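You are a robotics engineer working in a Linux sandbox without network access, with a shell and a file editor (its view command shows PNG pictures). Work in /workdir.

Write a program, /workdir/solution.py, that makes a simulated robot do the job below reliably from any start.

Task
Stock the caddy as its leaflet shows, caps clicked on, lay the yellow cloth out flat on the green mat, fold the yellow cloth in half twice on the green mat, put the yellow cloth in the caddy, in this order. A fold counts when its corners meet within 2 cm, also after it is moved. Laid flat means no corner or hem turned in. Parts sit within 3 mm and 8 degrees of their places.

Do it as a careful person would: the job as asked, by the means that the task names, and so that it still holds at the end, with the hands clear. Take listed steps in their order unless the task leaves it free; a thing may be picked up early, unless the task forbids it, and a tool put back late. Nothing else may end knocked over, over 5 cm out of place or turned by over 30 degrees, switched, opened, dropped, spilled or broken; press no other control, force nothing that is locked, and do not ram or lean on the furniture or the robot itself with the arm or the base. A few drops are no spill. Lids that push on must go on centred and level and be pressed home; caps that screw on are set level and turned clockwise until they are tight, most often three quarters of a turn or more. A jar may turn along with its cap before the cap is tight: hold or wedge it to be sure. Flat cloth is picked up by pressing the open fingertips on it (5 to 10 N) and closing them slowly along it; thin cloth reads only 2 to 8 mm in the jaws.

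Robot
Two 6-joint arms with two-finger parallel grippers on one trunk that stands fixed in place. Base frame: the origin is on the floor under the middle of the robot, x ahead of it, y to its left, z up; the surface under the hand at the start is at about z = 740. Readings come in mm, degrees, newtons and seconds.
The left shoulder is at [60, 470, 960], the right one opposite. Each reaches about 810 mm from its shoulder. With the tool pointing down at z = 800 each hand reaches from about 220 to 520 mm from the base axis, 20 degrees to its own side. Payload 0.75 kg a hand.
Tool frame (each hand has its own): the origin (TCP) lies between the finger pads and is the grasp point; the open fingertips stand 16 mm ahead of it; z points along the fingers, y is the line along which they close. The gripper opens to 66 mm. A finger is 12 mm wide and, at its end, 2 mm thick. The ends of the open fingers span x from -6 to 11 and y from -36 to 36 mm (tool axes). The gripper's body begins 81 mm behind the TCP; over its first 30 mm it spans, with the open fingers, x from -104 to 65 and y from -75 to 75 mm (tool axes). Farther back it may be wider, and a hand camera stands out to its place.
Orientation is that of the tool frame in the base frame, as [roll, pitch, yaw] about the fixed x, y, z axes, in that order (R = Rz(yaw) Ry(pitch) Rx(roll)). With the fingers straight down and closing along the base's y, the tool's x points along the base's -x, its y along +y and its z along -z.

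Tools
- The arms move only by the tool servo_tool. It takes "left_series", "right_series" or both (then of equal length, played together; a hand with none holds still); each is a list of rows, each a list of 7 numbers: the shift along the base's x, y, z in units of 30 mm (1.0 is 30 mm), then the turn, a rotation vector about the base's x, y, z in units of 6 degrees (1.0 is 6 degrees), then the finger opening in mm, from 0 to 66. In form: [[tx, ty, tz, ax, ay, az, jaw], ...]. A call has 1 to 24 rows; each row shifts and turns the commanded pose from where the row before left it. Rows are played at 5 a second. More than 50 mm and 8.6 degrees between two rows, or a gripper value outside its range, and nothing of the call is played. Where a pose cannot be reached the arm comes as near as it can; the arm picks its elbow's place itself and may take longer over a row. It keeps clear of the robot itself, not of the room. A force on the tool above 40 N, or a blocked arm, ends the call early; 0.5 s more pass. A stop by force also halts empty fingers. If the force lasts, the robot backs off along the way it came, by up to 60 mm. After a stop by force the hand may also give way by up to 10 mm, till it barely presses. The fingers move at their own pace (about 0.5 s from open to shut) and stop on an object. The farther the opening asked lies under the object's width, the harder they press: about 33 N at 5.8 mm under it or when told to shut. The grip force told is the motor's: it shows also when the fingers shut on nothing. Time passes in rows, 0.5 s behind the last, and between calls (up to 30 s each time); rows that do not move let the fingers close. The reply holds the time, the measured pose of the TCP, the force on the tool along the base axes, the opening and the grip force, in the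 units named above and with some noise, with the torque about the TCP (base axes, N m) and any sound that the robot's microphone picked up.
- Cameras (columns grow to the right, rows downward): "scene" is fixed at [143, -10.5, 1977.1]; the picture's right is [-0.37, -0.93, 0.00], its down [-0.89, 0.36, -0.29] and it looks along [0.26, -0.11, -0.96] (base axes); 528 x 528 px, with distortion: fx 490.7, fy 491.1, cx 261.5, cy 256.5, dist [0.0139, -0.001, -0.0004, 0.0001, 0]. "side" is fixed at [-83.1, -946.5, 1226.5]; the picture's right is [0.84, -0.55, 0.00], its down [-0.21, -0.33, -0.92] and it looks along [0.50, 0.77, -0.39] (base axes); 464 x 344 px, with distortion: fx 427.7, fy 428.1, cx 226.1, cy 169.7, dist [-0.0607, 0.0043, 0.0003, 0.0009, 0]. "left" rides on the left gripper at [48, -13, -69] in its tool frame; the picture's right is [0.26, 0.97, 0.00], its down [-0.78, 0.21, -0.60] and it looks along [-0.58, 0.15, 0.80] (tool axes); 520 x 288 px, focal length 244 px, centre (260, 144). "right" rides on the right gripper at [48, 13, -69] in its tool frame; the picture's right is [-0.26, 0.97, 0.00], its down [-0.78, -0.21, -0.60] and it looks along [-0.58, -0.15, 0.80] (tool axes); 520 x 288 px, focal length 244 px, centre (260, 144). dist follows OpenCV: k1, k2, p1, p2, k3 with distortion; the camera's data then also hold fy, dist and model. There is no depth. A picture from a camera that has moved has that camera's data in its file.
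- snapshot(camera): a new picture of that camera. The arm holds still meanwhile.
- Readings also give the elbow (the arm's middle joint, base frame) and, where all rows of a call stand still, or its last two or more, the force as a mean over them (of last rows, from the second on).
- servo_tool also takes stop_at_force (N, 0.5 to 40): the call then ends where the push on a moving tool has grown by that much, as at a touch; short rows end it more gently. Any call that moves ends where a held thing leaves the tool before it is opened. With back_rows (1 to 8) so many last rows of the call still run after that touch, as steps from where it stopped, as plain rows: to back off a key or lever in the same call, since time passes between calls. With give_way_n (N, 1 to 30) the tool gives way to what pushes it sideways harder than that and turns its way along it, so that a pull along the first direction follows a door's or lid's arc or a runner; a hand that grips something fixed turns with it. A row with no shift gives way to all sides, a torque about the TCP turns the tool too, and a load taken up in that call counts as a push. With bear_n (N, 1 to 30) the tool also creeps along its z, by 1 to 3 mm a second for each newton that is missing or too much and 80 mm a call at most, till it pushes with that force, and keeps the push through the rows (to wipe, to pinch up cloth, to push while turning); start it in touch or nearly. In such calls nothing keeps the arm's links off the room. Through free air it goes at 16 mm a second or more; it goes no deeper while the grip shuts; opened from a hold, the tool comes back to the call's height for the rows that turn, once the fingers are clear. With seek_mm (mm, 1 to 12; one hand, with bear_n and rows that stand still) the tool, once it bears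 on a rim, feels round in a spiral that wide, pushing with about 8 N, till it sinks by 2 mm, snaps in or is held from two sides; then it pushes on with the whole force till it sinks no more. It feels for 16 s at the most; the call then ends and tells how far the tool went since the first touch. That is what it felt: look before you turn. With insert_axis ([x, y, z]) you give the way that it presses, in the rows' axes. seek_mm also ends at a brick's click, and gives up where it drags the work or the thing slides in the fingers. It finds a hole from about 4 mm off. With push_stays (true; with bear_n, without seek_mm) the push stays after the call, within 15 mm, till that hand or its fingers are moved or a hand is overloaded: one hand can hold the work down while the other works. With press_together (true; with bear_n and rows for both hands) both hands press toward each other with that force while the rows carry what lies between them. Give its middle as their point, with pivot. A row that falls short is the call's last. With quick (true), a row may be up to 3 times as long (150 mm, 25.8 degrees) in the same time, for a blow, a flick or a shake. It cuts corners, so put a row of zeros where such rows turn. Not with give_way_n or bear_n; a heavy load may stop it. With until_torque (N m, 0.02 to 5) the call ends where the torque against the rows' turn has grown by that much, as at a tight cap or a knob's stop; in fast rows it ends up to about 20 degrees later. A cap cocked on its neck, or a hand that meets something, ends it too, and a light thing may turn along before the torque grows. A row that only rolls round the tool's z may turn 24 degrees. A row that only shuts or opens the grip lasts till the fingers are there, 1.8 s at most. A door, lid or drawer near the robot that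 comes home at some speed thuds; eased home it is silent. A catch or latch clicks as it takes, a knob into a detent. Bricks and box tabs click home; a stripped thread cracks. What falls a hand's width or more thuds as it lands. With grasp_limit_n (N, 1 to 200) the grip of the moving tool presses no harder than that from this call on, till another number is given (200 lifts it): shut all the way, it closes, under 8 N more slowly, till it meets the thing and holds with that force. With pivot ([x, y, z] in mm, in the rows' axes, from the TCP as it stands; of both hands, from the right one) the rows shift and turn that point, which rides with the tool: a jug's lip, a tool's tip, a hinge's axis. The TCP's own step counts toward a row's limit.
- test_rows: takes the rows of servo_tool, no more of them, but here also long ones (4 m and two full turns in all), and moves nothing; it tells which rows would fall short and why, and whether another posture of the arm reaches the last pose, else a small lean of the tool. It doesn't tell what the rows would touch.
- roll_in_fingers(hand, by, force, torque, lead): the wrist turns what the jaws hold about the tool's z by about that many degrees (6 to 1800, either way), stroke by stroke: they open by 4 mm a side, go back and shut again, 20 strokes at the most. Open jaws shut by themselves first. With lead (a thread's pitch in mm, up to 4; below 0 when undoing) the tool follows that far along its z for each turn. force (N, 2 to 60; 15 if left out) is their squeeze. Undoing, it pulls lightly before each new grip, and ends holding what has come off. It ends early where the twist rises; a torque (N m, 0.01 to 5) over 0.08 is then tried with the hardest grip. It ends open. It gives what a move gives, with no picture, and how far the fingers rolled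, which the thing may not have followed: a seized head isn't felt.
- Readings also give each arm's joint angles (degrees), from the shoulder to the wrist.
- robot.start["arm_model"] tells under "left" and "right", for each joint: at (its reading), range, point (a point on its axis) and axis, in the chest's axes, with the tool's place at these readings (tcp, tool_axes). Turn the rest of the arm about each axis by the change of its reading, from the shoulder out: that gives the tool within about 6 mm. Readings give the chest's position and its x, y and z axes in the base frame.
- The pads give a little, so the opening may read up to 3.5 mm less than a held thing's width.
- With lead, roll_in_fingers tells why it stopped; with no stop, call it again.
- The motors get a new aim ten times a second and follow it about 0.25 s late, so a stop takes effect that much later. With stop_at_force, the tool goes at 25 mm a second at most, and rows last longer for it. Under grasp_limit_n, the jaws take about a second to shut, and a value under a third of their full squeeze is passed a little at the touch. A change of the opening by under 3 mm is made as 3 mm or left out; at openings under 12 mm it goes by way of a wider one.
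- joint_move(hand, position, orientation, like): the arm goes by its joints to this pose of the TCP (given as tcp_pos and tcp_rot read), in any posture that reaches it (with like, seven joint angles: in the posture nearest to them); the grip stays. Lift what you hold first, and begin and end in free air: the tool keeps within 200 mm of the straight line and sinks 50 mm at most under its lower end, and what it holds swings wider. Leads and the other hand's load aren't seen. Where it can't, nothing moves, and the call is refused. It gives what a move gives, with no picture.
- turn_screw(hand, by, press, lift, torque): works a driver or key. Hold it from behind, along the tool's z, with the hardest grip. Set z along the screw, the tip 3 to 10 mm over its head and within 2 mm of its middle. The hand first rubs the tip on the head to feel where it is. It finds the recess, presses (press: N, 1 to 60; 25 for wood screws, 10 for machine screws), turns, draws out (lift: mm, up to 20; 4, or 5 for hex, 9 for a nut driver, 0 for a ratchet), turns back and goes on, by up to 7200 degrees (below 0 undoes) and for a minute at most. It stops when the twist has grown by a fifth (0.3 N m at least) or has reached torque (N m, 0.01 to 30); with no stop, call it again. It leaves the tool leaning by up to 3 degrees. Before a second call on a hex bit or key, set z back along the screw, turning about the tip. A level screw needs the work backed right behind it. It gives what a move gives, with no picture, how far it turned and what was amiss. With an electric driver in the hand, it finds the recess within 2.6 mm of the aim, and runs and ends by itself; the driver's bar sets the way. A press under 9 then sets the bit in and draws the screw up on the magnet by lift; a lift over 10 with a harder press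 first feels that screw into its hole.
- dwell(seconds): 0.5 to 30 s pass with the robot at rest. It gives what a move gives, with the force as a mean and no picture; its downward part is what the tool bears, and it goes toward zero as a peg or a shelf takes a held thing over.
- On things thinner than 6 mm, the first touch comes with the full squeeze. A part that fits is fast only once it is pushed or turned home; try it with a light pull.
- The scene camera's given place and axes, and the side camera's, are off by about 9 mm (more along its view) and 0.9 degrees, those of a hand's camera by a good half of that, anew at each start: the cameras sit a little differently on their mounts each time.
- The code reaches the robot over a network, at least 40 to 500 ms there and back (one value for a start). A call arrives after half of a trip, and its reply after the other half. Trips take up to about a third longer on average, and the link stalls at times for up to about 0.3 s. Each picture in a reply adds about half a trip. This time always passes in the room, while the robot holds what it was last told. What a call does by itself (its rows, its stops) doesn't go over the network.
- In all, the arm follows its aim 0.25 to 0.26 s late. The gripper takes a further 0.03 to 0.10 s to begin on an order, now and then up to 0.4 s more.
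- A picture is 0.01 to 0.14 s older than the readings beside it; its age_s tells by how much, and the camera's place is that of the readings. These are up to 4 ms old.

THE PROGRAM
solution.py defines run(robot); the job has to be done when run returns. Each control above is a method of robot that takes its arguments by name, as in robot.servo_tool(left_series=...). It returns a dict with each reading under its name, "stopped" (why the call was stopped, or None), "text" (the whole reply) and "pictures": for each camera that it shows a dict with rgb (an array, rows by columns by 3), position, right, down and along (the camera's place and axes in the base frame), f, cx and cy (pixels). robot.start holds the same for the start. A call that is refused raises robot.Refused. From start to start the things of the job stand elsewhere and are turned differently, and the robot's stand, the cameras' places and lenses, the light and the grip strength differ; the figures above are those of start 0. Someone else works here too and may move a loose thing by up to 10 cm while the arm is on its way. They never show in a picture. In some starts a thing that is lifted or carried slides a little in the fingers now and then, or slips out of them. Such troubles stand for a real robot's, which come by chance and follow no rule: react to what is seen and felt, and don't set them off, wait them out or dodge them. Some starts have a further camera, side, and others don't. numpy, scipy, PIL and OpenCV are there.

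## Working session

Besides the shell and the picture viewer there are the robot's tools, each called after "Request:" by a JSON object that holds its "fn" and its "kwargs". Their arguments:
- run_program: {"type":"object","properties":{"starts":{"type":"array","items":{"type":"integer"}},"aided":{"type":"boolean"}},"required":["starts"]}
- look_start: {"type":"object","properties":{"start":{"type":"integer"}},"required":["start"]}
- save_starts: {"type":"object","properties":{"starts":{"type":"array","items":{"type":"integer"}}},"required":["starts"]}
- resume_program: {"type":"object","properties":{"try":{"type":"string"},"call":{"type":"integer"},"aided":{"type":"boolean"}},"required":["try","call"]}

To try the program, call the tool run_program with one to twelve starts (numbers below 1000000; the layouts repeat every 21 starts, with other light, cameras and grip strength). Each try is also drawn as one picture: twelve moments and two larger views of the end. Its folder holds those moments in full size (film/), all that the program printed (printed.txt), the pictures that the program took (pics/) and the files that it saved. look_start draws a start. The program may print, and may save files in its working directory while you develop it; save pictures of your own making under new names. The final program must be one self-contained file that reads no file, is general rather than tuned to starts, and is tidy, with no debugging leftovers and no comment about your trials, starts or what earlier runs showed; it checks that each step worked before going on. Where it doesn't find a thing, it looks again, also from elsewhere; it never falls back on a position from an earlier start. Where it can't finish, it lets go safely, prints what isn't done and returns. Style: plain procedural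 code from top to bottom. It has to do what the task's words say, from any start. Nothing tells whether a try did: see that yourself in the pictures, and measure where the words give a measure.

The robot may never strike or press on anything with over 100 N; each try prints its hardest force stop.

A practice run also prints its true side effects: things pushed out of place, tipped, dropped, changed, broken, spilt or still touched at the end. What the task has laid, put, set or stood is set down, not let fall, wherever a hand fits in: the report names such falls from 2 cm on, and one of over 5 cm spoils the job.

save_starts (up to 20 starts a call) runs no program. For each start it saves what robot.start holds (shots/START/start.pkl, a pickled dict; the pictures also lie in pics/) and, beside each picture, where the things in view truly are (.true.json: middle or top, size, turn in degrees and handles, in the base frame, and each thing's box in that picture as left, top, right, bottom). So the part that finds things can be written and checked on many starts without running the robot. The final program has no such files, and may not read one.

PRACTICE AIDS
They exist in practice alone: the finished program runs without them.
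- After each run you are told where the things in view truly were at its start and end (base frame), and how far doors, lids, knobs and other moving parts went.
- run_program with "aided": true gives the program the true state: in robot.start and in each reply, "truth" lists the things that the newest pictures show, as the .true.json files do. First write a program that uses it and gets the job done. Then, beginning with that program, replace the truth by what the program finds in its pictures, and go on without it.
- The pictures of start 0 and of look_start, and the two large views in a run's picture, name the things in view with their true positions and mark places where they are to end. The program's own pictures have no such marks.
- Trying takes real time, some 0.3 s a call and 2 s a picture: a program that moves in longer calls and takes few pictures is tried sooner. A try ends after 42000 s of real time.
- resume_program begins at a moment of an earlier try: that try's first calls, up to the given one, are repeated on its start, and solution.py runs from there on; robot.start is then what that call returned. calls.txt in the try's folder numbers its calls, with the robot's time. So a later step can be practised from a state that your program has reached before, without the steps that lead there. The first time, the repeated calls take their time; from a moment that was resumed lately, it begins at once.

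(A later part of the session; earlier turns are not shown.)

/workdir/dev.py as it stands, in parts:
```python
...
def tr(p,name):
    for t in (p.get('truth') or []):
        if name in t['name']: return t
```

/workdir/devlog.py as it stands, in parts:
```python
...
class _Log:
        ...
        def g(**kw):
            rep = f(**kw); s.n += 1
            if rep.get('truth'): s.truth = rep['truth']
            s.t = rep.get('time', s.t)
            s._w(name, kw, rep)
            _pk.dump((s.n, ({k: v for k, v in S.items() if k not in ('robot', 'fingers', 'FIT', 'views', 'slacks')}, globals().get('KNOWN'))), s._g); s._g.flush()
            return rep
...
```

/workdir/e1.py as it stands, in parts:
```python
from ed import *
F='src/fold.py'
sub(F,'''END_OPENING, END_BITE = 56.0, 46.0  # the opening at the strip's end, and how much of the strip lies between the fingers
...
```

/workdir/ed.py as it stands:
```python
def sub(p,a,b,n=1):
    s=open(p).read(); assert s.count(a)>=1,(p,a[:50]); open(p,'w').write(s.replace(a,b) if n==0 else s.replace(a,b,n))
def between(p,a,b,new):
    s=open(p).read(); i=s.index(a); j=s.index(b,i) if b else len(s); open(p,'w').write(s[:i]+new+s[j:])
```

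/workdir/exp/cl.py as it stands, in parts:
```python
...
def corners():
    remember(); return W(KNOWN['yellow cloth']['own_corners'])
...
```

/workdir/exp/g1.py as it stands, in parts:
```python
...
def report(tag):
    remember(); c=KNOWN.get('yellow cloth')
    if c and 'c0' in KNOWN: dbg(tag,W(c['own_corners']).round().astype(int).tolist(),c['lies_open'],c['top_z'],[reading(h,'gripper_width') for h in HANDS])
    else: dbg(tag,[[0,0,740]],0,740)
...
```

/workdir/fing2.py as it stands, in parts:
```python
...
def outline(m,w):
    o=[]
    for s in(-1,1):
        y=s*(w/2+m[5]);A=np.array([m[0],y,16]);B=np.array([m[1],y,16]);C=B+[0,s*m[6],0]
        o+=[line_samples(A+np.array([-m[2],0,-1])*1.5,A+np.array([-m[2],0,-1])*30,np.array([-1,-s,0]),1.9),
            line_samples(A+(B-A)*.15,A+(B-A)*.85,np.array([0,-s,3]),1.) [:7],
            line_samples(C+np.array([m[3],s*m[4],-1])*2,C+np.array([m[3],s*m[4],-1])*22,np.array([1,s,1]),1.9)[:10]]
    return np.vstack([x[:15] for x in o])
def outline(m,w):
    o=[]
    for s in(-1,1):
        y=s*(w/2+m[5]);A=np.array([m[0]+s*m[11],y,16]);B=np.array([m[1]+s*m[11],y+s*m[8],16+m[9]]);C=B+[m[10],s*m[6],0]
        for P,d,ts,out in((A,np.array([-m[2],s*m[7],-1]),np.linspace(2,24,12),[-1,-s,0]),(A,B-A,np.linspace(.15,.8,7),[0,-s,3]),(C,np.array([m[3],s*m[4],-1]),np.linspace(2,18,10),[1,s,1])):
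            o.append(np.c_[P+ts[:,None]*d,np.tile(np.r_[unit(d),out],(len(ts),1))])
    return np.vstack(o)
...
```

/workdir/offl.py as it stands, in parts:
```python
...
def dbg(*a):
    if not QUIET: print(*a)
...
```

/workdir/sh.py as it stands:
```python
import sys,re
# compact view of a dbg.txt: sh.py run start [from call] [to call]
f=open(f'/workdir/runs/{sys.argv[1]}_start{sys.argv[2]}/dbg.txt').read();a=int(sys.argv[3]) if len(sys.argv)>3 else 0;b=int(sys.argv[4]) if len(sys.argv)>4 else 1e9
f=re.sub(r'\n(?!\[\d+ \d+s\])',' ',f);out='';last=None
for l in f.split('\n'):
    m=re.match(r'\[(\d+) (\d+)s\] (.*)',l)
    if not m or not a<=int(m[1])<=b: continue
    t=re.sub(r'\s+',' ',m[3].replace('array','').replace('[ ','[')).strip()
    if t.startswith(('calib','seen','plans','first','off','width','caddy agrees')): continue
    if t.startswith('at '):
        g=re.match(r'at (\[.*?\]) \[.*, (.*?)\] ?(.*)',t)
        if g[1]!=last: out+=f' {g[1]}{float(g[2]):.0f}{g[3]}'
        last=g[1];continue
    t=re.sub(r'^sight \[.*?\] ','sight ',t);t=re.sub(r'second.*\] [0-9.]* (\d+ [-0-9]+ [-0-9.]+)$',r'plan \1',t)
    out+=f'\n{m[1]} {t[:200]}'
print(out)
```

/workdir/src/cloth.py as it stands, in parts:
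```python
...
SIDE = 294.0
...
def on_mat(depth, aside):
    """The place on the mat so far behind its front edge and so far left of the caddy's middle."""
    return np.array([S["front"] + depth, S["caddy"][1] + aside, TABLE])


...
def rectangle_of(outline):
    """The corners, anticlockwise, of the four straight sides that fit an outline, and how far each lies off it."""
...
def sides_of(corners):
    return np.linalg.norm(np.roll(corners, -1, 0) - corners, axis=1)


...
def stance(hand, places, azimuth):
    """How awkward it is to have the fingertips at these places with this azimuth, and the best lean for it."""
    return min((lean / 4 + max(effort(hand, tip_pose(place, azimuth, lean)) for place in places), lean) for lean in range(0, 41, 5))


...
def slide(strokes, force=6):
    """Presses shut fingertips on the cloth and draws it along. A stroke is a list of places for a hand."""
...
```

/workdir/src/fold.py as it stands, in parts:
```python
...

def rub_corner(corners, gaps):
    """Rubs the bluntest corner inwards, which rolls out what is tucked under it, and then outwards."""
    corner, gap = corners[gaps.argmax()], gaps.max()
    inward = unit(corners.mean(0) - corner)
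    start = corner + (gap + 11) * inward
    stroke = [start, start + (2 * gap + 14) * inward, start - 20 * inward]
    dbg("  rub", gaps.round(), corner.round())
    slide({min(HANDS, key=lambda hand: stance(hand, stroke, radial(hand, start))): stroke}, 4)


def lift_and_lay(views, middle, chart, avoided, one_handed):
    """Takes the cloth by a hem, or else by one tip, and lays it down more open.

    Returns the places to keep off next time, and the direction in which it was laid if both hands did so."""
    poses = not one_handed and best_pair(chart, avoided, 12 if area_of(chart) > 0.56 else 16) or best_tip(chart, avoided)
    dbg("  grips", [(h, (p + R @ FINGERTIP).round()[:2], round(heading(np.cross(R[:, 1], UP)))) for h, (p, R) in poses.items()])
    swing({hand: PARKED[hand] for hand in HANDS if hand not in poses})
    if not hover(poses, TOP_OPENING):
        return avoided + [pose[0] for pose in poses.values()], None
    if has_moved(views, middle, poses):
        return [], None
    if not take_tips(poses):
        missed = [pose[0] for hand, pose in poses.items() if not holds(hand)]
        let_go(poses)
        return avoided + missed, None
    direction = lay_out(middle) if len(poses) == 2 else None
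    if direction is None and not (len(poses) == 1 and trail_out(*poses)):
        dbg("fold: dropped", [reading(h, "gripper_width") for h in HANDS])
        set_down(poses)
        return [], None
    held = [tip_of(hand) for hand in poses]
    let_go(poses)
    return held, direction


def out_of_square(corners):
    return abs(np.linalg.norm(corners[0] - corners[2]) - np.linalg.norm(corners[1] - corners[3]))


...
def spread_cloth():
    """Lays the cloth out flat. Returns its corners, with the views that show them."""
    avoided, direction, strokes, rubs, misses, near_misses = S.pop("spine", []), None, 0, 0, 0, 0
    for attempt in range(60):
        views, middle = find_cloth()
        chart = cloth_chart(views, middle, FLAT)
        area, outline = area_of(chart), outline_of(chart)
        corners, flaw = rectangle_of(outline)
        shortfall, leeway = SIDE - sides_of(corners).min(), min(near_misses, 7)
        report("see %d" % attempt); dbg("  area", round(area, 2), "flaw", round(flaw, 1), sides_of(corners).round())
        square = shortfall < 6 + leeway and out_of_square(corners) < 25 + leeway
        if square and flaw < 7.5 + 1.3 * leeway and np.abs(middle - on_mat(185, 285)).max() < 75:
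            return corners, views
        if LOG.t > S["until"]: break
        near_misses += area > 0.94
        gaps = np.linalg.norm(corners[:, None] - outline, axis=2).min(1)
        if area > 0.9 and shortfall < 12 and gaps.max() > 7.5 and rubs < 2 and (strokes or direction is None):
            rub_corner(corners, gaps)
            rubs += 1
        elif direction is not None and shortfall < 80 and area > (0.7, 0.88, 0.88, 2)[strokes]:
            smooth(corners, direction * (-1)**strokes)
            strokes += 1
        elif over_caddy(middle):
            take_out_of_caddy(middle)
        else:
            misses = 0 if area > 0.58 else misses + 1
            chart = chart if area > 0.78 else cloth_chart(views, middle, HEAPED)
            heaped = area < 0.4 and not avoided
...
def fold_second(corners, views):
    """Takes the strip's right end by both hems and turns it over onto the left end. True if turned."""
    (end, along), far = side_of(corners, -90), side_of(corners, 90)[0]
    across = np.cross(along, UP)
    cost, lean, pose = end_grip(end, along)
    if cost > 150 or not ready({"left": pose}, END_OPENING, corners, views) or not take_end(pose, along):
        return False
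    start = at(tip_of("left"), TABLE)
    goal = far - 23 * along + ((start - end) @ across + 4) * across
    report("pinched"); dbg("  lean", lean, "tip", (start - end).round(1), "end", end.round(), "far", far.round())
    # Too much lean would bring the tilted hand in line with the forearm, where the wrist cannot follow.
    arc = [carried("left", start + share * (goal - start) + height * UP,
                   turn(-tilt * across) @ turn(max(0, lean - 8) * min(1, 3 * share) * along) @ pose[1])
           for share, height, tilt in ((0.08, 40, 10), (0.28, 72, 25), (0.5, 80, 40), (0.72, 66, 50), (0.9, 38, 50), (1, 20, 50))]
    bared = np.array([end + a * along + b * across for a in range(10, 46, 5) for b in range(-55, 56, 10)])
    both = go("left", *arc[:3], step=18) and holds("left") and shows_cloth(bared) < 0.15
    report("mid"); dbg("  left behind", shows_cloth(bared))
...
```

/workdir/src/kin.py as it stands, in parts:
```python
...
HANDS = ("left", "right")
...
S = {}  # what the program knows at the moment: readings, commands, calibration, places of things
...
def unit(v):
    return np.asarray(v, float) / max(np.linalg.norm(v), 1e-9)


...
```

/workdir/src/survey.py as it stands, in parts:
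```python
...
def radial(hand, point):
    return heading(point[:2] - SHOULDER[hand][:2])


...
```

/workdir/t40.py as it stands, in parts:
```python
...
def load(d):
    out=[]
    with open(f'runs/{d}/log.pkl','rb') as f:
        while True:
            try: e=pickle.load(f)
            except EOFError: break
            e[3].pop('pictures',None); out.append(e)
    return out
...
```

```bash
cd /workdir && cp src/fold.py exp/fold_050.py && cp src/cloth.py exp/cloth_050.py && python3 - <<'EOF'
from ed import *
f='src/fold.py'
between(f,'def rub_corner(','def lift_and_lay(','''def corner_tips(outline, corners):
    """The outline's points that stick out farthest towards the corners, and how far each falls short of the others."""
    tips = outline[np.argmax(outline @ (corners - corners.mean(0)).T, 0)]
    spans = np.linalg.norm(tips[:, None] - tips, axis=2).sum(1)
    return tips, np.maximum((np.median(spans) - spans) / 1.7, np.linalg.norm(corners - tips, axis=1))


def rub_corner(tips, gaps):
    """Rubs the bluntest corner inwards, which rolls out what is tucked under it, and then outwards."""
    tip, gap = tips[gaps.argmax()], gaps.max()
    inward = unit(tips.mean(0) - tip)
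    stroke = [tip + by * inward for by in (12, 2 * gap + 28, -10)]
    dbg("  rub", gaps.round(), tip.round())
    slide({min(HANDS, key=lambda hand: stance(hand, stroke, radial(hand, tip))): stroke}, 4)


''')
between(f,'        shortfall, leeway = SIDE','        elif direction is not None and shortfall','''        tips, gaps = corner_tips(outline, corners)
        shortfall, leeway = SIDE - sides_of(corners).min(), np.interp(near_misses, (0, 4, 14, 30), (0, 4, 4, 14))
        report("see %d" % attempt); dbg("  area", round(area, 2), "flaw", round(flaw, 1), sides_of(corners).round(), sides_of(tips).min().round(), gaps.round())
        square = sides_of(tips).min() > SIDE - 11 - leeway and out_of_square(corners) < 20 + leeway
        if square and flaw < 7.5 + 1.4 * leeway and np.abs(middle - on_mat(185, 285)).max() < 75:
            return corners, views
        if LOG.t > S["until"]: break
        near_misses += area > 0.94
        if area > 0.9 and shortfall < 12 and gaps.max() > 8 and rubs < 2 and (strokes or direction is None):
            rub_corner(tips, gaps)
            rubs += 1
''')
sub(f,'far - 23 * along','far - 29 * along')
EOF
cat > t52.py <<'EOF'
from offl import *
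for d in pickle.load(open('flat.pkl','rb')):
    o,c=d['o'],d['c'];co,fl=rectangle_of(o);tips,g=corner_tips(o,co)
    c2=c*[1,1,0];tr=np.linalg.norm(c2[:,None]-c2,axis=2).sum(1);k=np.linalg.norm((tips-c[tr.argmin()])[:,:2],axis=1).argmin()
    t=294-sides_of(c2).min()
    if 8<t<36: print(d['run'],d['n'],'tuck',round(t),'true',k,round((np.median(tr)-tr.min())/1.7),'| got',g.argmax(),g.round(),sides_of(tips).min().round())
EOF
python3 t52.py; python3 sh.py 032 32 | grep -n "lid" | head -5; grep -c . runs/032_start32/dbg.txt; grep "DONE\|STOP" runs/032_start{32,34,39,41}/dbg.txt | cut -c1-210 | head -60
```

```text
038_start1 251 tuck 14 true 0 6 | got 0 [12.  7.  4.  6.] 277.0
038_start11 236 tuck 23 true 1 8 | got 1 [4. 8. 7. 5.] 269.0
038_start14 173 tuck 9 true 3 13 | got 3 [ 5.  3.  4. 13.] 283.0
038_start2 121 tuck 28 true 1 8 | got 1 [ 4. 11. 10.  7.] 268.0
038_start2 133 tuck 18 true 1 12 | got 1 [ 4. 13.  6.  5.] 275.0
038_start3 154 tuck 22 true 3 16 | got 3 [ 6. 10.  2. 14.] 267.0
038_start3 166 tuck 9 true 3 6 | got 1 [1. 9. 2. 3.] 276.0
038_start3 178 tuck 9 true 3 8 | got 3 [ 4.  9.  1. 15.] 277.0
038_start5 128 tuck 14 true 2 5 | got 2 [ 5. 10. 10.  2.] 281.0
038_start7 169 tuck 13 true 3 9 | got 3 [3. 5. 7. 9.] 280.0
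038_start9 204 tuck 11 true 2 4 | got 3 [5. 4. 3. 8.] 282.0
038_start9 219 tuck 9 true 2 3 | got 3 [3. 2. 4. 6.] 283.0
050_start1 126 tuck 11 true 3 8 | got 3 [3. 6. 6. 7.] 281.0
050_start10 133 tuck 15 true 3 5 | got 3 [ 9.  5.  3. 12.] 281.0
050_start10 145 tuck 11 true 2 9 | got 3 [7. 5. 4. 7.] 286.0
050_start11 118 tuck 9 true 1 1 | got 2 [4. 4. 6. 4.] 279.0
050_start17 147 tuck 34 true 3 35 | got 3 [ 5.  6.  9. 25.] 263.0
050_start17 171 tuck 36 true 3 30 | got 3 [ 6.  7.  8. 26.] 256.0
050_start17 228 tuck 33 true 0 30 | got 0 [19.  3.  9.  5.] 272.0
050_start17 240 tuck 33 true 0 28 | got 0 [23.  4. 10.  7.] 266.0
050_start17 252 tuck 25 true 0 18 | got 0 [18.  2. 10.  6.] 273.0
050_start17 264 tuck 13 true 0 9 | got 0 [15.  5. 12.  5.] 278.0
050_start19 176 tuck 29 true 1 4 | got 3 [ 5.  5.  2. 13.] 266.0
050_start19 188 tuck 11 true 3 1 | got 0 [12.  6.  2. 11.] 282.0
050_start19 200 tuck 12 true 0 3 | got 0 [9. 7. 2. 8.] 283.0
050_start3 198 tuck 14 true 1 12 | got 1 [ 2. 10.  6. 10.] 281.0
050_start3 203 tuck 14 true 1 12 | got 1 [ 1. 10.  7. 10.] 279.0
050_start3 208 tuck 14 true 1 12 | got 3 [ 2.  9.  6. 10.] 282.0
050_start5 104 tuck 29 true 2 16 | got 3 [ 3.  6.  6. 12.] 275.0
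050_start5 116 tuck 29 true 2 17 | got 2 [ 4.  6. 10.  9.] 277.0
050_start5 128 tuck 29 true 2 17 | got 2 [ 3.  5. 11.  9.] 277.0
050_start9 159 tuck 25 true 3 10 | got 0 [17.  3.  6. 10.] 262.0
050_start9 174 tuck 15 true 0 10 | got 0 [22.  5.  3. 10.] 250.0
050_start9 189 tuck 10 true 3 8 | got 0 [14.  2.  8.  6.] 279.0
23:203 sight 0.9 [394, 143] [13, 33] lid EST [-7.7 -10. 22.7] 0 TRUE (([-7.5, -9.7]), 23.0, 0) [-11.8 -4.5 11.7]-0 [-1. -1.1 5.7]-1 [0.8 -0.9 2.1]0 [-1. 1.3 -0.6]2 [1.1 1.3 4.7]0 [-0.6 -1.6 -6.5]2 [-0.6 0. -9.6]-0 [-2.9 -0.3 -10.5]7 [-4. -1.3 -11.2]11 [-6. -2. -14.]15 [-6.6 -3.3 -17.3]18 [-2. -1.4 -9. ]-2 [1.9 -1.6 20.4]-5
24:219 sight 0.19 [399, 132] [11, 9] lid EST [-7.1 -9.1 24.1] 0 TRUE (([-7.5, -6.7]), 34.0, 6) [-10.8 -4.1 13.1]-0
25:223 sight 0.21 [400, 119] [10, 9] lid EST [-6.6 -9. 23.4] 0 TRUE (([-6.5, -7.7]), 33.0, 6) [-10.3 -4.2 12.4]-1
26:227 sight 0.2 [411, 119] [10, 9] lid EST [-5.3 -9.5 23.6] 0 TRUE (([-5.5, -7.7]), 34.0, 6) [-9.5 -5.4 12.6]-0
27:231 sight 0.22 [421, 129] [11, 9] lid EST [-5.6 -9.8 24.1] 0 TRUE (([-5.5, -8.7]), 35.0, 6) [-10. -5.5 13.1]-1
791
runs/032_start32/dbg.txt:[78 114s] DONE bottle (array([-0.5,  0.5]), 0.0, 0)
runs/032_start32/dbg.txt:[110 160s] DONE tube (array([0.5, 0.3]), -0.5, 0)
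runs/032_start32/dbg.txt:[152 220s] DONE brush (array([0.5, 0. ]), 0.0, 0)
runs/032_start32/dbg.txt:[184 268s] DONE puffer (array([0.5, 0.3]), 0.0, 0)
runs/032_start32/dbg.txt:[725 1041s] DONE lid (array([-204.5, -243.7]), -76.0, 180)
runs/032_start32/dbg.txt:[760 1095s] DONE cap (array([-0.5,  0.5]), 0.0, 0)
runs/032_start32/dbg.txt:[795 1175s] STOP stopped in row 4 (left hand): the held thing left the tool; the commanded pose is now the measured one []
runs/032_start32/dbg.txt:[814 1208s] STOP stopped in row 4 (left hand): the held thing left the tool; the commanded pose is now the measured one []
runs/032_start32/dbg.txt:[890 1370s] STOP stopped in row 10 (left hand): the held thing left the tool; the commanded pose is now the measured one []
runs/032_start32/dbg.txt:[954 1498s] STOP stopped in row 10 (left hand): the held thing left the tool; the commanded pose is now the measured one []
runs/032_start34/dbg.txt:[91 153s] DONE bottle (array([0.5, 1.5]), 0.0, 0)
runs/032_start34/dbg.txt:[161 265s] DONE tube (array([0.5, 0.3]), -0.5, 0)
runs/032_start34/dbg.txt:[194 325s] DONE brush (array([0.5, 0. ]), 0.0, 0)
runs/032_start34/dbg.txt:[228 384s] DONE puffer (array([-0.5,  0.3]), 0.0, 0)
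runs/032_start34/dbg.txt:[260 441s] DONE lid (array([0.5, 1.3]), 0.0, 0)
runs/032_start34/dbg.txt:[293 500s] DONE cap (array([1.5, 0.5]), 0.0, 0)
runs/032_start34/dbg.txt:[480 935s] STOP stopped in row 9 (right hand): the held thing left the tool; the commanded pose is now the measured one []
runs/032_start34/dbg.txt:[490 954s] STOP None [('left hand out of reach, approached as far as the arm can', "row 9 (row 9: the arm would meet the robot's body; short by 4.0 mm and 0.0 degrees)")]
runs/032_start34/dbg.txt:[546 1090s] STOP stopped in row 4 (left hand): the force on the tool passed its limit at 40 N (the readings are from after the stop); the commanded pose is now the measured one [('left 
runs/032_start34/dbg.txt:[577 1168s] STOP stopped in row 4 (left hand): the held thing left the tool; the commanded pose is now the measured one []
runs/032_start39/dbg.txt:[30 44s] STOP None [('left hand out of reach, approached as far as the arm can', 'row 7 (row 7: joint 5 at its end (1 is at the shoulder); short by 11.0 mm and 3.0 degrees)')]
runs/032_start39/dbg.txt:[65 97s] DONE bottle (array([-0.5,  0.5]), 0.0, 0)
runs/032_start39/dbg.txt:[100 148s] DONE tube (array([0.5, 1.3]), -0.5, 0)
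runs/032_start39/dbg.txt:[147 215s] DONE brush (array([0.5, 1. ]), 0.0, 0)
runs/032_start39/dbg.txt:[214 310s] DONE puffer (array([ 0.5, -2.7]), 0.0, 0)
runs/032_start39/dbg.txt:[246 358s] DONE lid (array([1.5, 0.3]), 0.0, 0)
runs/032_start39/dbg.txt:[279 408s] DONE cap (array([ 0.5, -0.5]), 0.0, 0)
runs/032_start39/dbg.txt:[408 670s] STOP stopped in row 6 (left hand): the held thing left the tool; the commanded pose is now the measured one []
runs/032_start39/dbg.txt:[432 715s] STOP stopped in row 10 (left hand): the held thing left the tool; the commanded pose is now the measured one []
runs/032_start39/dbg.txt:[504 855s] STOP stopped in row 6 (left hand): the force on the tool passed its limit at 42 N (the readings are from after the stop); the commanded pose is now the measured one []
runs/032_start41/dbg.txt:[64 96s] DONE bottle (array([-0.5,  0.5]), 0.0, 0)
runs/032_start41/dbg.txt:[96 143s] DONE tube (array([0.5, 0.3]), -0.5, 0)
runs/032_start41/dbg.txt:[128 192s] DONE brush (array([0.5, 0. ]), 0.0, 0)
runs/032_start41/dbg.txt:[161 242s] DONE puffer (array([ 0.5, -0.7]), 0.0, 0)
runs/032_start41/dbg.txt:[193 292s] DONE lid (array([0.5, 0.3]), 0.0, 0)
runs/032_start41/dbg.txt:[226 343s] DONE cap (array([0.5, 0.5]), 0.0, 0)
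runs/032_start41/dbg.txt:[419 701s] STOP stopped in row 2 (left hand): the held thing left the tool; the commanded pose is now the measured one []
runs/032_start41/dbg.txt:[462 782s] STOP stopped in row 3 (right hand): the force on the tool passed its limit at 40 N (the readings are from after the stop); the commanded pose is now the measured one []
runs/032_start41/dbg.txt:[463 783s] STOP None [('right hand out of reach, approached as far as the arm can', 'row 5 (row 5: joint 2 at its end (1 is at the shoulder); short by 5.0 mm and 0.0 degrees)')]
runs/032_start41/dbg.txt:[571 1000s] STOP stopped in row 1 (left hand): the held thing left the tool; the commanded pose is now the measured one []
```

```bash
cd /workdir; python3 sh.py 032 32 185 420 | cut -c1-260; echo; python3 sh.py 032 34 0 165 | cut -c1-240
```

```text
191 plan 20 91 75 [-45.8 -20.1 30.6]-1
203 sight 0.9 [394, 143] [13, 33] lid EST [-7.7 -10. 22.7] 0 TRUE (([-7.5, -9.7]), 23.0, 0) [-11.8 -4.5 11.7]-0 [-1. -1.1 5.7]-1 [0.8 -0.9 2.1]0 [-1. 1.3 -0.6]2 [1.1 1.3 4.7]0 [-0.6 -1.6 -6.5]2 [-0.6 0. -9.6]-0 [-2.9 -0.3 -10.5]7 [-4. -1.3 -11.2]11 [-6. -2. -1
219 sight 0.19 [399, 132] [11, 9] lid EST [-7.1 -9.1 24.1] 0 TRUE (([-7.5, -6.7]), 34.0, 6) [-10.8 -4.1 13.1]-0
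223 sight 0.21 [400, 119] [10, 9] lid EST [-6.6 -9. 23.4] 0 TRUE (([-6.5, -7.7]), 33.0, 6) [-10.3 -4.2 12.4]-1
227 sight 0.2 [411, 119] [10, 9] lid EST [-5.3 -9.5 23.6] 0 TRUE (([-5.5, -7.7]), 34.0, 6) [-9.5 -5.4 12.6]-0
231 sight 0.22 [421, 129] [11, 9] lid EST [-5.6 -9.8 24.1] 0 TRUE (([-5.5, -8.7]), 35.0, 6) [-10. -5.5 13.1]-1
235 sight 0.22 [408, 123] [18, 9] lid EST [-6.2 -7. 20.6] 0 TRUE (([-6.5, -6.7]), 34.0, 6) [-8.9 -2.8 9.6]-1
239 sight 0.26 [414, 125] [13, 8] lid EST [-5.8 -10.1 24.1] 0 TRUE (([-6.5, -9.7]), 37.0, 6) [-10.3 -5.5 13.1]-0
243 sight 0.3 [412, 116] [13, 9] lid EST [-5.1 -10.3 24.3] 0 TRUE (([-5.5, -9.7]), 37.0, 6) [-9.6 -6.1 13.3]-1 [-2.3 -2.2 5.2]0 [-0.5 0.4 2.5]-1 [-1.1 1.3 -9.3]2 [-2.9 0.7 -12.9]12 [-6.7 -1. -23. ]14 [-7.3 -2.3 -23.6]17 [-9.1 -4. -27.9]20 [-5.4 -0.8 -21.4]-3 [
256 sight 0.27 [417, 105] [13, 8] lid EST [-5.2 -9.2 23. ] 1 TRUE (([-4.5, -4.7]), 45.0, 7) [-9.2 -5.1 12. ]1
260 sight 0.29 [416, 118] [17, 9] lid EST [-5.5 -8.4 21.9] 0 TRUE (([-5.5, -6.7]), 43.0, 6) [-9. -4.3 10.9]0 [-9. -2.3 10.9]0 [-2.4 -1.3 7.7]0 [0.8 0.2 1.6]-1 [-0.8 0.9 -9.2]2 [-6.7 -1.3 -24.3]8 [-8.3 -2.2 -26.3]10 [-9.7 -3.5 -29.3]14 [-14.5 -4. -38.3]14 [-4.4
273 sight 0.16 [439, 138] [10, 3] lid EST [-3.5 -6. 33.4] 1 TRUE (([-4.5, -10.7]), 57.0, 61)
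295 plan 20 86 75 [-44.8 -18.1 27.8]1
307 sight 0.39 [403, 135] [19, 19] lid EST [-4.7 -11. 22.9] 2 TRUE (([-4.5, -9.7]), 25.0, 153) [-9.9 -7.1 11.9]-0 [-0.7 -0.3 5.4]-0 [0.8 -0.5 3.5]2 [2. 1.6 -2. ]8 [1. 1.4 -2.2]6 [-4.2 0.1 5.2]-6
316 sight 0.77 [420, 149] [20, 36] lid EST [-5.1 -5.7 32.7] 3 TRUE (([-4.5, -5.7]), 33.0, 177) [-7.7 -2.5 21.7]0 [-1.1 -2.3 5.8]1 [0.3 0.8 2.5]2 [0.4 1.4 2.1]3 [-0.7 1.9 -0.5]4 [0.2 -2.8 0. ]5 [2.2 -1.1 -0.6]8 [-2.2 -1.6 4.9]-6
327 sight 0.91 [415, 148] [21, 35] lid EST [-5.7 -11.2 32.2] 2 TRUE (([-5.5, -11.7]), 33.0, 178) [-10.8 -6.7 21.2]0 [-10.8 -4.7 21.2]0 [-1.3 1.5 5.4]0 [1.2 0.9 3. ]0 [0.1 0.6 -0. ]2 [1. 0.3 0.1]7 [2.1 1.2 -0.4]10 [2.1 -0.8 -0.4]10 [-2.7 -2.3 3.3]-5
337 sight 0.91 [408, 165] [21, 36] lid EST [-7.2 -10.8 32. ] 2 TRUE (([-6.5, -11.7]), 32.0, 178) [-12. -5.7 21. ]0 [-12. -7.7 21. ]0 [0.5 -1.7 5.5]1 [-1.3 -0. -0.1]4 [-0.2 -0.5 -0.1]4 [2.8 0.6 -0.1]7 [2.8 2.6 -0.1]7 [1.5 2.1 8. ]-5
346 sight 0.86 [401, 175] [20, 36] lid EST [-6.9 -9.7 29.8] 2 TRUE (([-6.5, -9.7]), 30.0, 178) [-11.1 -4.9 18.8]1 [-13.1 -4.9 18.8]1 [-1.5 -2.1 4.9]0 [1.3 -0.2 2.1]1 [1.9 2.5 -0.6]8 [0.6 1.6 -0.3]5 [2.6 1.5 -0.3]5 [-1.7 -0.3 3.7]-6
355 sight 0.93 [407, 155] [19, 36] lid EST [-5.7 -10.1 30.3] 2 TRUE (([-5.5, -10.7]), 31.0, 178) [-10.3 -5.9 19.3]1 [-8.3 -5.9 19.3]1 [-2.1 -0.7 6.4]2 [0.5 -0.2 2.8]2 [2.1 0.8 -0.5]8 [0.8 0.7 -0.2]4 [-1.2 0.7 -0.2]4 [-7.8 0.7 0.6]-6
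364 sight 0.88 [412, 165] [17, 35] lid EST [-1.9 -11.1 33.2] 2 TRUE (([-1.5, -11.7]), 34.0, 177) [-7.6 -8.8 22.2]0 [-8.6 -5.3 22.2]0 [-1.2 -1.3 5.3]2 [0. 0.1 2.8]1 [1.4 1.4 -0.4]6 [0.3 2.2 -0.5]8 [1.2 -1.3 -0.5]8 [-2.1 -2.8 0.5]-7
373 sight 0.95 [409, 153] [22, 34] lid EST [-6.2 -9.2 33.1] 2 TRUE (([-5.5, -8.7]), 34.0, 178) [-10.2 -4.8 22.1]1 [-11.2 -8.3 22.1]1 [-1.8 -3.6 6.8]2 [-0.3 0.1 1.6]3 [3. -0.1 0.5]5 [0.8 1. -0.2]3
399 plan 20 -49 75 [-44.3 -20.8 29.7]-1
411 sight 0.76 [398, 147] [22, 29] lid EST [-3.7 -3.5 24.9] 1 TRUE (([-3.5, -1.7]), 25.0, 177) [-4.9 -1. 13.9]-1 [-0.2 -1. 6.5]1 [-1.4 0.8 0.8]4 [0.2 0.7 3. ]1 [1.8 0.4 0.7]6 [1.7 0. 0.6]7 [1.2 0. 0.4]6 [-1.6 -2.1 12.7]-2


33 scene [-0.2 0.9 0.3 3.9 -8.2 -14.6] [176, 176, 112] 248.54898564018407 [493.3 -262.1 -0.4]
39 plan 38 64 0 [-47.6 -23. 103.1]-2
51 sight 0.68 [316, 115] [63, 116] bottle EST [-3.7 -12. 39.6] 5 TRUE (([-3.5, -10.5]), 40.0, 2) [-5.5 -12.2 17.8]2
55 sight 0.87 [299, 139] [63, 132] bottle EST [-5.7 -8.1 34.8] 2 TRUE (([-7.5, -7.5]), 36.0, 3) [-10.2 -3.7 12.8]0 [-3.6 -0.6 5.7]0 [-3.7 -0.9 1.2]2 [-2.8 1.1 1.9]1 [-2.6 1. 1.9]2 [0.6 0.3 -1.9]4 [2.7 -0.3 -2. ]6 [-3.2 -0.8 4.9]-6
66 sight 0.83 [311, 118] [67, 125] bottle EST [-5.4 -7.4 42.3] 1 TRUE (([-7.5, -6.5]), 43.0, 2) [-8.4 -3.3 20.3]0 [-5.2 -2.5 7.1]2 [-2.2 -1.4 2.3]2 [-0.5 0.2 2.7]2 [-4.2 0.4 -0.9]-2 [0.7 1.2 -1.4]4 [2.5 0.4 -1.8]6 [-3.5 0.4 10.7]-8
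77 sight 0.83 [310, 114] [65, 127] bottle EST [-5.6 -7.7 39.8] 1 TRUE (([-7.5, -6.5]), 41.0, 1) [-8.2 -3.9 17.8]2 [-8.2 -1.9 17.8]2 [-4.4 -2.8 5.3]3 [-2.8 -0.2 1.7]3 [1.1 -0.4 -1.6]4 [2.7 -0.6 -3.4]4 [-2.5 0.6 -14.1]3 [-1. 0.8 -22.7]4 [ 0.4
88 sight 0.82 [169, 122] [32, 104] bottle EST [1.6 -0.2 -0.2] 3 TRUE (([-0.5, 0.5]), 0.0, 1)
91 DONE bottle (([0.5, 1.5]), 0.0, 0)
98 plan 14 -2 45 [-43. -18.5 88.1]-1
110 sight 0.84 [360, 111] [42, 109] tube EST [-8.5 -10.6 36.6] 2 TRUE (([-8.5, -9.7]), 36.5, 1) [-10.8 -6.7 14.6]0 [-3.9 -1.6 7. ]1 [-0.5 -0.9 2.9]2 [-3.4 -0.1 0.5]-0 [0.5 1.2 0.1]4 [2.6 1.2 -0.4]11 [-3.3 1.1 4.1]-6
120 sight 0.82 [385, 106] [41, 112] tube EST [-4.9 -8.5 40.8] 2 TRUE (([-4.5, -7.7]), 40.5, 3) [-9.2 -5.7 18.8]-0 [-3.6 -1.8 9.8]3 [-2.3 -0.4 2.1]4 [0.5 0.4 -0.7]7 [2.5 0.7 -1.2]12 [-4.4 -0.7 5.3]-4
129 sight 0.85 [353, 96] [45, 115] tube EST [-7.8 -8.3 38.9] 4 TRUE (([-7.5, -6.7]), 39.5, 5) [-13.1 -5.1 17. ]-0 [-13.1 -3.1 17. ]-0 [-4.8 -1.4 5.2]-0 [-1.7 -0.2 2. ]0 [1. 1. -2.3]3 [1.7 1. -2.5]6 [1.7 -1. -2.5]6 [-2.9 -1.4 6.7]-6
138 sight 0.8 [370, 109] [45, 108] tube EST [-6.5 -8.9 42. ] 2 TRUE (([-6.5, -7.7]), 42.5, 3) [-10.8 -6.3 20. ]-0 [-10.8 -8.3 20. ]-0 [-5.8 -3. 6.3]1 [-2.9 0.6 1.7]2 [2.2 0.4 -0.6]5 [2.6 0.4 -0.8]4 [2.6 2.4 -0.8]4 [-3.6 1.6 4.5]-8
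147 sight 0.78 [384, 106] [49, 109] tube EST [-5.7 -9.2 42.8] 2 TRUE (([-5.5, -7.7]), 43.5, 1) [-7.3 -5.9 20.8]0 [-9.3 -5.9 20.8]0 [-4.4 -1. 6.5]3 [-3.6 0.1 1.5]2 [1.8 0.2 -2.3]6 [0.7 0.3 -4.6]2 [-0.6 -0.2 -13.7]2 [-1.6 -0.4 -22.7]5 [-0.9 -
158 sight 0.73 [352, 71] [14, 62] tube EST [0.9 -0.1 -1.4] 3 TRUE (([1.5, 1.3]), 0.5, 2)
161 DONE tube (([0.5, 0.3]), -0.5, 0)
```

```bash
cd /workdir && cat src/parts.py
```

```text
# ---------------------------------------------------------------- finding the parts

# Profiles from the foot up: height, radius and the colour above that height. For the flat brush, half its thickness.
PROFILES = {
    "bottle": [(0, 17, "blue"), (28, 17, "pale"), (68, 17, "blue"), (75, 16.5, "blue"), (82, 11, "pale"),
               (86, 11, "pale"), (87, 9, "pale"), (96, 9, "pale"), (97, 6, "pale"), (106, 6, "pale")],
    "tube": [(0, 12, "pale"), (72, 12, "pale"), (73, 11, "pale"), (76, 11, "pale"), (77, 8, "any"), (83, 8, "any")],
    "brush": [(0, 7, "yellow"), (30, 7, "yellow"), (58, 5, "any"), (67, 5, "dark"), (68, 4.2, "dark"), (90, 4.2, "dark")],
    "puffer": [(0, 14, "red"), (26, 14, "red"), (32, 18, "red"), (40, 20.4, "red"), (48, 21, "red"), (57, 19.6, "red"),
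               (65, 16, "red"), (71, 11, "red"), (75, 4.5, "dark"), (112, 1.5, "dark")],
    "lid": [(0, 12.3, "green"), (16, 12.3, "green")],
    "cap": [(0, 11, "orange"), (24, 11, "orange")]}
BRUSH_HALF_WIDTH = 12.6
HUES = {"blue": (205, 22, 0.5), "red": (0, 13, 0.6), "orange": (23, 9, 0.45), "yellow": (45, 10, 0.62),
        "green": (122, 17, 0.45), "cloth": (40, 17, 0.4)}


def colour_map(view, colour):
    """How much each pixel looks like a colour, from 0 to 1."""
    maps = view.setdefault("maps", {})
    if colour not in maps:
        hue, sat, val = hue_sat_val(view)
        level = mat_brightness(view)
        if colour == "mat":
            maps[colour] = mat_colour(view) * (1 - colour_map(view, "green"))
        elif colour == "any":
            maps[colour] = 1 - colour_map(view, "mat")
        elif colour == "pale":
            maps[colour] = ramp(sat, 0.3 + 0.12 * hue_near(hue, 80, 45), 0.2) * ramp(val, 0.5 * level, 0.7 * level)
        elif colour == "dark":
            maps[colour] = ramp(val, 0.75 * level, 0.55 * level) * ramp(sat, 0.55, 0.4)
        else:
            middle, width, least = HUES[colour]
            dim = 0.35 * level if colour == "cloth" else 0.08
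            maps[colour] = hue_near(hue, middle, width) * ramp(sat, least - 0.08, least + 0.08) * ramp(val, dim, 1.6 * dim)
    return maps[colour]


def height_of(name):
    return PROFILES[name][-1][0]


def section(name, z):
    """Radius and colour at a height."""
    heights, radii, colours = zip(*PROFILES[name])
    return np.interp(z, heights, radii), colours[np.searchsorted(heights, z, "right") - 1]


def rings(name, step=4.0):
    """Points on a part's surface in its own frame, ring above ring."""
    heights = np.union1d([row[0] for row in PROFILES[name]], np.arange(0, height_of(name), step))
    round_ = np.array([towards(a) for a in np.arange(0, 360, 7.5)])
    square = round_ / np.linalg.norm(round_, 5, axis=1, keepdims=True)
    radii = [section(name, z)[0] for z in heights]
    return np.array([(square * [r, BRUSH_HALF_WIDTH, 0] if name == "brush" else r * round_) + z * UP
                     for r, z in zip(radii, heights)])


def part_evidence(view, name, feet):
    """For each place of the foot: how far a view speaks for the part standing there, and how much of it is in sight."""
    facing = at((view["t"] - feet).T, np.zeros(len(feet))).T
    facing /= np.maximum(np.linalg.norm(facing, axis=1, keepdims=True), 1e-6)
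    across = np.cross(facing, UP)
    total, seen, levels = np.zeros(len(feet)), np.zeros(len(feet)), np.linspace(0.1, 0.92, 7) * height_of(name)
    for z in levels:
        radius, colour = section(name, z)
        like, mat = colour_map(view, colour), colour_map(view, "mat")
        wide = 1.3 * (BRUSH_HALF_WIDTH if name == "brush" else radius) + 4
        inside = project(view, feet + z * UP + radius * np.array([0.6 * facing + k * across for k in (-0.5, 0.5)]))
        outside = project(view, feet + z * UP + wide * np.array([-across, across]))
        free = sample(view["free"], inside, order=0).mean(0)
        total += free * ((sample(like, inside) - 0.7 * sample(mat, inside)).mean(0)
                         - 0.8 * (sample(like, outside) * sample(view["free"], outside, order=0)).mean(0))
        seen += free
    ground = project(view, feet + 30 * np.array([-across, across, facing]))
    total += 0.25 * seen * (sample(colour_map(view, "mat"), ground).max(0) - 1)
    return total / len(levels), seen / len(levels)


def search_part(name, views, near=None, reach=0):
    """The likeliest place of a part's foot on the mat and its score, over all the mat or near a place."""
    x, y, _ = S["caddy"]
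    if near is None:
        feet = grid(np.arange(245, x + 160, 6), np.arange(y - 300, y + 480, 6), TABLE)
        feet = feet[(np.abs(to_caddy(feet)[:, :2]) > CADDY_HIGH[:2] + 5).any(1)]
    else:
        feet = near + grid(*[np.arange(-reach, reach + 1, 3)] * 2, 0)
    for fine in (grid(*[np.arange(-6, 7, 1)] * 2, 0), None):
        evidence = np.array([part_evidence(view, name, feet) for view in views])
        scores = evidence[:, 0].sum(0) / (evidence[:, 1].sum(0) + 0.08 * len(views))
        best = feet[scores.argmax()]
        if fine is not None:
            feet = best + fine
    return best, scores.max()


def silhouette(view, points):
    """Those points of a stack of rings that lie on its outline in a view: their indices, pixels and normals."""
    pixels = project(view, points)
    low = np.clip(pixels.reshape(-1, 2).min(0), -300, 800) - 8
    scaled = np.clip((pixels - low) * 3, 0, 3000)
    mask = np.zeros(tuple(scaled.reshape(-1, 2).max(0)[::-1].astype(int) + 24), np.uint8)
    for pair in zip(scaled, scaled[1:]):
        cv2.fillConvexPoly(mask, cv2.convexHull(np.rint(np.vstack(pair)).astype(np.int32)), 1)
    depth = cv2.distanceTransform(mask, cv2.DIST_L2, 5)
    scaled = scaled.reshape(-1, 2)
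    chosen = np.flatnonzero(sample(depth, scaled) < 1.8)
    slope = np.gradient(cv2.GaussianBlur(mask.astype(np.float32), (0, 0), 4))
    normals = -np.c_[sample(slope[1], scaled[chosen]), sample(slope[0], scaled[chosen])]
    normals /= np.maximum(np.linalg.norm(normals, axis=1, keepdims=True), 1e-9)
    _, spread = np.unique(np.rint(scaled[chosen] / 6), axis=0, return_index=True)
    return chosen[spread], pixels.reshape(-1, 2)[chosen[spread]], normals[spread]


def colour_borders(view, name, pose, own):
    """Points on the near side of a part where one colour meets another: as `silhouette`, with the colour inside."""
    out = []
    for below, above in zip(PROFILES[name], PROFILES[name][1:]):
        if below[2] != above[2] and above[1] > 4.6:
            ring = own[own[:, 0, 2] == above[0]][0]
            placed = ring @ pose[1].T + pose[0]
            outward = np.cross(np.roll(placed, -1, 0) - np.roll(placed, 1, 0), pose[1][:, 2])
            near = np.flatnonzero([unit(n) @ unit(view["t"] - p) > 0.25 for n, p in zip(outward, placed)])
            way, colour = (-1, above[2]) if below[2] in ("pale", "any") else (1, below[2])
            for k in near:
                before, here, after, up = project(view, np.array([placed[k - 1], placed[k], placed[(k + 1) % len(ring)],
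                                                                  placed[k] + way * pose[1][:, 2]]))
                normal = unit((after - before)[::-1] * [1, -1])
                out.append((ring[k], here, normal * np.sign(normal @ (up - here)), colour))
    return out


def part_edges(view, name, pose, radius, hidden=None):
    """Points of a part's edges in its own frame with the pixels found for them and normals; and how many were sought.

    Points between the two heights in `hidden` are left out."""
    own = rings(name)
    chosen, start, normals = silhouette(view, own @ pose[1].T + pose[0])
    sought = [(point, pixel, normal, section(name, point[2])[1])
              for point, pixel, normal in zip(own.reshape(-1, 3)[chosen], start, normals)]
    points, start, normals, colours = map(np.array, zip(*sought, *colour_borders(view, name, pose, own)))
    steps = np.arange(-radius - 2, radius + 2.01, 0.5)
    line = start[:, None] + steps[:, None] * normals[:, None]
    rgb = cv2.GaussianBlur(view["rgb"].astype(np.float32), (0, 0), 0.7)
    profile = np.stack([sample(rgb[..., c], line) for c in range(3)], -1)
    change = np.linalg.norm(profile[:, 5:-3] - profile[:, 3:-5], axis=2)
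    like = np.zeros(line.shape[:2])
    for colour in set(colours):
        like[colours == colour] = sample(colour_map(view, colour), line[colours == colour])
    free = sample(view["free"], line, order=0)
    change *= free[:, 8:] * free[:, :-8]
    steps = steps[4:-4]
    strength = change * (0.1 + like[:, :-8]) * (1.25 - like[:, 8:]) * np.exp(-0.7 * (steps / radius)**2)
    row, best = np.arange(len(points)), np.clip(strength.argmax(1), 1, len(steps) - 2)
    before, peak, after = change[row, best - 1], change[row, best], change[row, best + 1]
    offset = steps[best] + 0.5 * np.clip(0.5 * (before - after) / np.minimum(before - 2 * peak + after, -1e-6), -1, 1)
    in_sight = free[:, free.shape[1] // 2] > 0
    if hidden:
        in_sight &= (points[:, 2] < hidden[0]) | (points[:, 2] > hidden[1])
    found = (strength[row, best] > 3) & in_sight
    return (points[found], (start + offset[:, None] * normals)[found], normals[found]), in_sight.sum()


def fit_part(name, views, pose_for, spread, start, radii=(6, 4, 2.5)):
    """Fits the numbers that `pose_for` turns into a pose. Returns them and the share of the outline that agrees."""
    x = np.array(start, float)

    def errors(x):
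        p, R = pose_for(x)
        return np.concatenate([edge_errors(view, e[0] @ R.T + p, *e[1:]) for view, (e, _) in zip(views, edges)])

    for radius in radii:
        edges = [part_edges(view, name, pose_for(x), radius) for view in views]
        x = least_squares(lambda x: np.r_[softened(errors(x), radius / 4), (x - start) / spread], x, x_scale=spread).x
    return x, (np.abs(errors(x)) < 1.3).sum() / max(sum(count for _, count in edges), 25)


def standing(x):
    return at(x, TABLE), turn([0, 0, x[2]])


def fit_standing(name, views, foot):
    """Place and yaw of a part that stands near `foot`, and how well that fits."""
    fits = [fit_part(name, views, standing, np.array([8, 8, 40.0]), [foot[0], foot[1], yaw])
            for yaw in (np.arange(-75, 90, 30) if name == "brush" else [0])]
    return max(fits, key=lambda fit: fit[1])
```

```bash
cd /workdir && grep -h "width" runs/032_start32/dbg.txt | head -7; echo; for d in runs/032_start* runs/011_start* runs/010_start*; do echo "$d $(grep -c ' first ' $d/dbg.txt) picks; $(grep ' width' $d/dbg.txt | head -6 | awk '{printf "%s/%s ", $4,$5}') $(grep -c -- '->' $d/dbg.txt) caddy-moves; lost: $(grep ' lost ' $d/dbg.txt | awk '$4>200{printf "%s ",$4}')"; done; cat > t53.py <<'EOF'
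# closers: sinking and force at each press
import glob,re
for d in sorted(glob.glob('runs/032_start*')):
    L=open(d+'/dbg.txt').read().split('\n');out=[];cur=None
    for l in L:
        if ' sight ' in l:
            cur='lid' if ' lid EST' in l else 'cap' if ' cap EST' in l else None
            if cur: out.append('|'+cur)
        m=re.search(r'   at \[(.*?)\] \[(.*?)\] ?(.*)',l)
        if m and cur:
            o=[float(v) for v in m[1].split()];f=[float(v) for v in m[2].split(',')]
            if o[2]<-5: out.append(f"{o[2]:.0f}:{f[2]:.0f}"+('*' if 'snap' in m[3] else ''))
    print(d[9:],' '.join(out)[:200])
EOF
python3 t53.py
```

```text
[43 66s] width 32.3 22.1
[89 128s] width 22.4 18.8
[121 174s] width 12.9 21.9
[163 234s] width 34.6 23.9
[195 283s] width 24.8 25.9
[299 430s] width 24.8 26.0
[403 578s] width 24.1 26.5

runs/032_start23 6 picks; 32.0/27.4 23.1/16.4 12.9/26.8 34.3/25.0 24.5/27.4 20.7/26.7  0 caddy-moves; lost: 
runs/032_start24 6 picks; 31.8/24.2 22.5/19.2 25.9/23.9 34.4/22.9 23.8/24.1 18.1/24.5  0 caddy-moves; lost: 
runs/032_start25 8 picks; 32.2/22.3 22.6/18.9 13.0/21.2 34.8/24.2 24.2/26.1 20.8/25.8  0 caddy-moves; lost: 
runs/032_start29 9 picks; 32.5/22.0 22.6/19.2 13.0/20.7 34.6/24.3 24.7/26.2 20.5/26.2  0 caddy-moves; lost: 
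runs/032_start30 6 picks; 32.1/22.3 22.8/17.8 12.9/23.4 34.2/24.1 24.3/25.9 20.4/26.2  0 caddy-moves; lost: 
runs/032_start31 6 picks; 32.0/22.7 22.8/18.0 12.9/21.0 35.3/18.8 24.4/25.5 20.5/26.1  0 caddy-moves; lost: 
runs/032_start32 11 picks; 32.3/22.1 22.4/18.8 12.9/21.9 34.6/23.9 24.8/25.9 24.8/26.0  0 caddy-moves; lost: 
runs/032_start33 6 picks; 32.2/21.4 22.9/19.4 13.1/22.3 34.2/23.8 24.6/25.4 20.5/25.8  0 caddy-moves; lost: 
runs/032_start34 6 picks; 32.2/21.7 22.9/17.6 13.0/21.0 34.4/24.3 24.5/26.2 20.5/26.3  0 caddy-moves; lost: 
runs/032_start38 6 picks; 32.1/22.6 22.7/17.5 13.2/21.6 34.3/23.2 24.6/26.2 20.5/26.0  0 caddy-moves; lost: 
runs/032_start39 6 picks; 32.0/22.6 22.7/18.9 13.1/21.6 34.6/16.8 24.3/26.2 20.5/25.8  0 caddy-moves; lost: 
runs/032_start41 6 picks; 31.9/22.1 22.7/18.0 13.2/21.2 34.8/19.5 24.3/25.7 20.5/25.5  0 caddy-moves; lost: 
runs/011_start0 6 picks; 32.0/22.6 22.9/17.9 13.0/20.8 35.1/22.9 24.2/26.6 20.5/25.7  0 caddy-moves; lost: 
runs/011_start10 5 picks;  0 caddy-moves; lost: 
runs/011_start11 3 picks; 31.9/22.2 22.8/19.3 13.0/21.1  0 caddy-moves; lost: 
runs/011_start13 3 picks; 31.8/21.4 22.8/19.5 12.9/25.6  0 caddy-moves; lost: 
runs/011_start17 6 picks; 31.7/24.6 22.8/19.0 12.9/24.6 34.0/27.2 24.6/27.7 20.7/28.4  0 caddy-moves; lost: 
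runs/011_start2 6 picks; 31.9/21.7 22.9/19.5 13.0/20.6 35.0/24.6 24.5/25.6 20.5/26.3  0 caddy-moves; lost: 
runs/011_start3 6 picks; 32.3/22.3 22.8/18.7 26.0/22.4 34.9/24.7 24.5/25.9 21.1/25.2  0 caddy-moves; lost: 
runs/011_start9 6 picks; 31.8/24.9 22.8/19.7 12.9/24.6 33.9/24.0 24.1/24.7 20.6/25.6  0 caddy-moves; lost: 
runs/010_start13 6 picks; 31.8/22.3 22.8/19.7 12.9/25.5 33.6/28.1 24.5/29.3 20.6/29.2  0 caddy-moves; lost: 
runs/010_start14 6 picks; 31.9/22.6 22.6/19.5 13.0/24.2 34.2/28.8 24.4/28.5 20.6/29.3  0 caddy-moves; lost: 
runs/010_start19 6 picks; 31.8/21.9 22.6/18.8 12.9/22.9 34.6/24.2 24.4/25.5 20.8/25.9  0 caddy-moves; lost: 
runs/010_start2 6 picks; 31.9/22.3 22.9/19.3 13.0/21.0 34.7/24.2 24.2/25.7 20.5/25.5  0 caddy-moves; lost: 
runs/010_start5 4 picks; 32.2/21.8 23.0/18.3 12.9/22.3 34.7/24.6  0 caddy-moves; lost: 
runs/010_start9 5 picks; 32.2/24.6 22.8/19.5 12.9/25.6 33.9/23.7 24.1/24.8  0 caddy-moves; lost: 
start23 |lid -10:2 -11:12 -13:20* |lid |cap -5:4 -14:4 -20:4 -21:16 -22:22* |cap
start24 |lid -6:3 -8:2 -9:3 -11:11* |lid |cap -19:-1 -19:7 -19:14 -22:19 -24:22 -17:-4 -17:-4 |cap |cap -7:2 -10:0 -19:1 -20:13 -22:20 -23:24* |cap
start25 |lid -8:2 -10:4 -12:14* |lid |cap -8:3 -10:4 -19:4 -21:14* |cap
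start29 |lid -10:3 -11:13 -12:16* |lid |cap -11:0 -20:5 -22:17* |cap
start30 |lid -8:4 -11:4 -12:16 -12:21 -14:24* |lid |cap -6:3 -12:0 -19:5 -20:16 -21:23* |cap
start31 |lid -8:-0 -10:3 -13:14* |lid |cap -6:1 -9:1 -20:4 -22:14* |cap
start32 |lid -6:2 -10:-0 -10:7 -11:11 -14:15 -17:18 -9:-2 -9:-2 |lid |lid |lid |lid |lid |lid |lid -9:2 -13:12 -23:14 -24:17 -28:20 -21:-3 -21:-3 |lid |lid -9:2 -24:8 -26:10 -29:14 -38:14 -17:-1 -17:-1 |lid |
start33 |lid -6:-2 -6:-2 -7:1 -8:4 -10:3 -11:17 -12:22* |lid |cap -7:4 -10:-1 -20:4 -20:14 -22:23* |cap
start34 |lid -6:4 -7:1 -10:5 -12:15 -13:22* |lid |cap -8:3 -10:2 -21:6 -21:18 -22:19* |cap
start38 |lid -8:4 -10:-1 -11:6 -11:13 -12:17* |lid |cap -7:3 -7:-1 -20:6 -21:18* |cap
start39 |lid -6:4 -6:-0 -11:5 -11:18 -12:22* |lid |cap -8:-1 -9:1 -20:3 -21:17* |cap
start41 |lid -5:4 -9:3 -10:3 -11:16 -13:19* |lid |cap -6:3 -13:3 -19:4 -21:15* |cap
```

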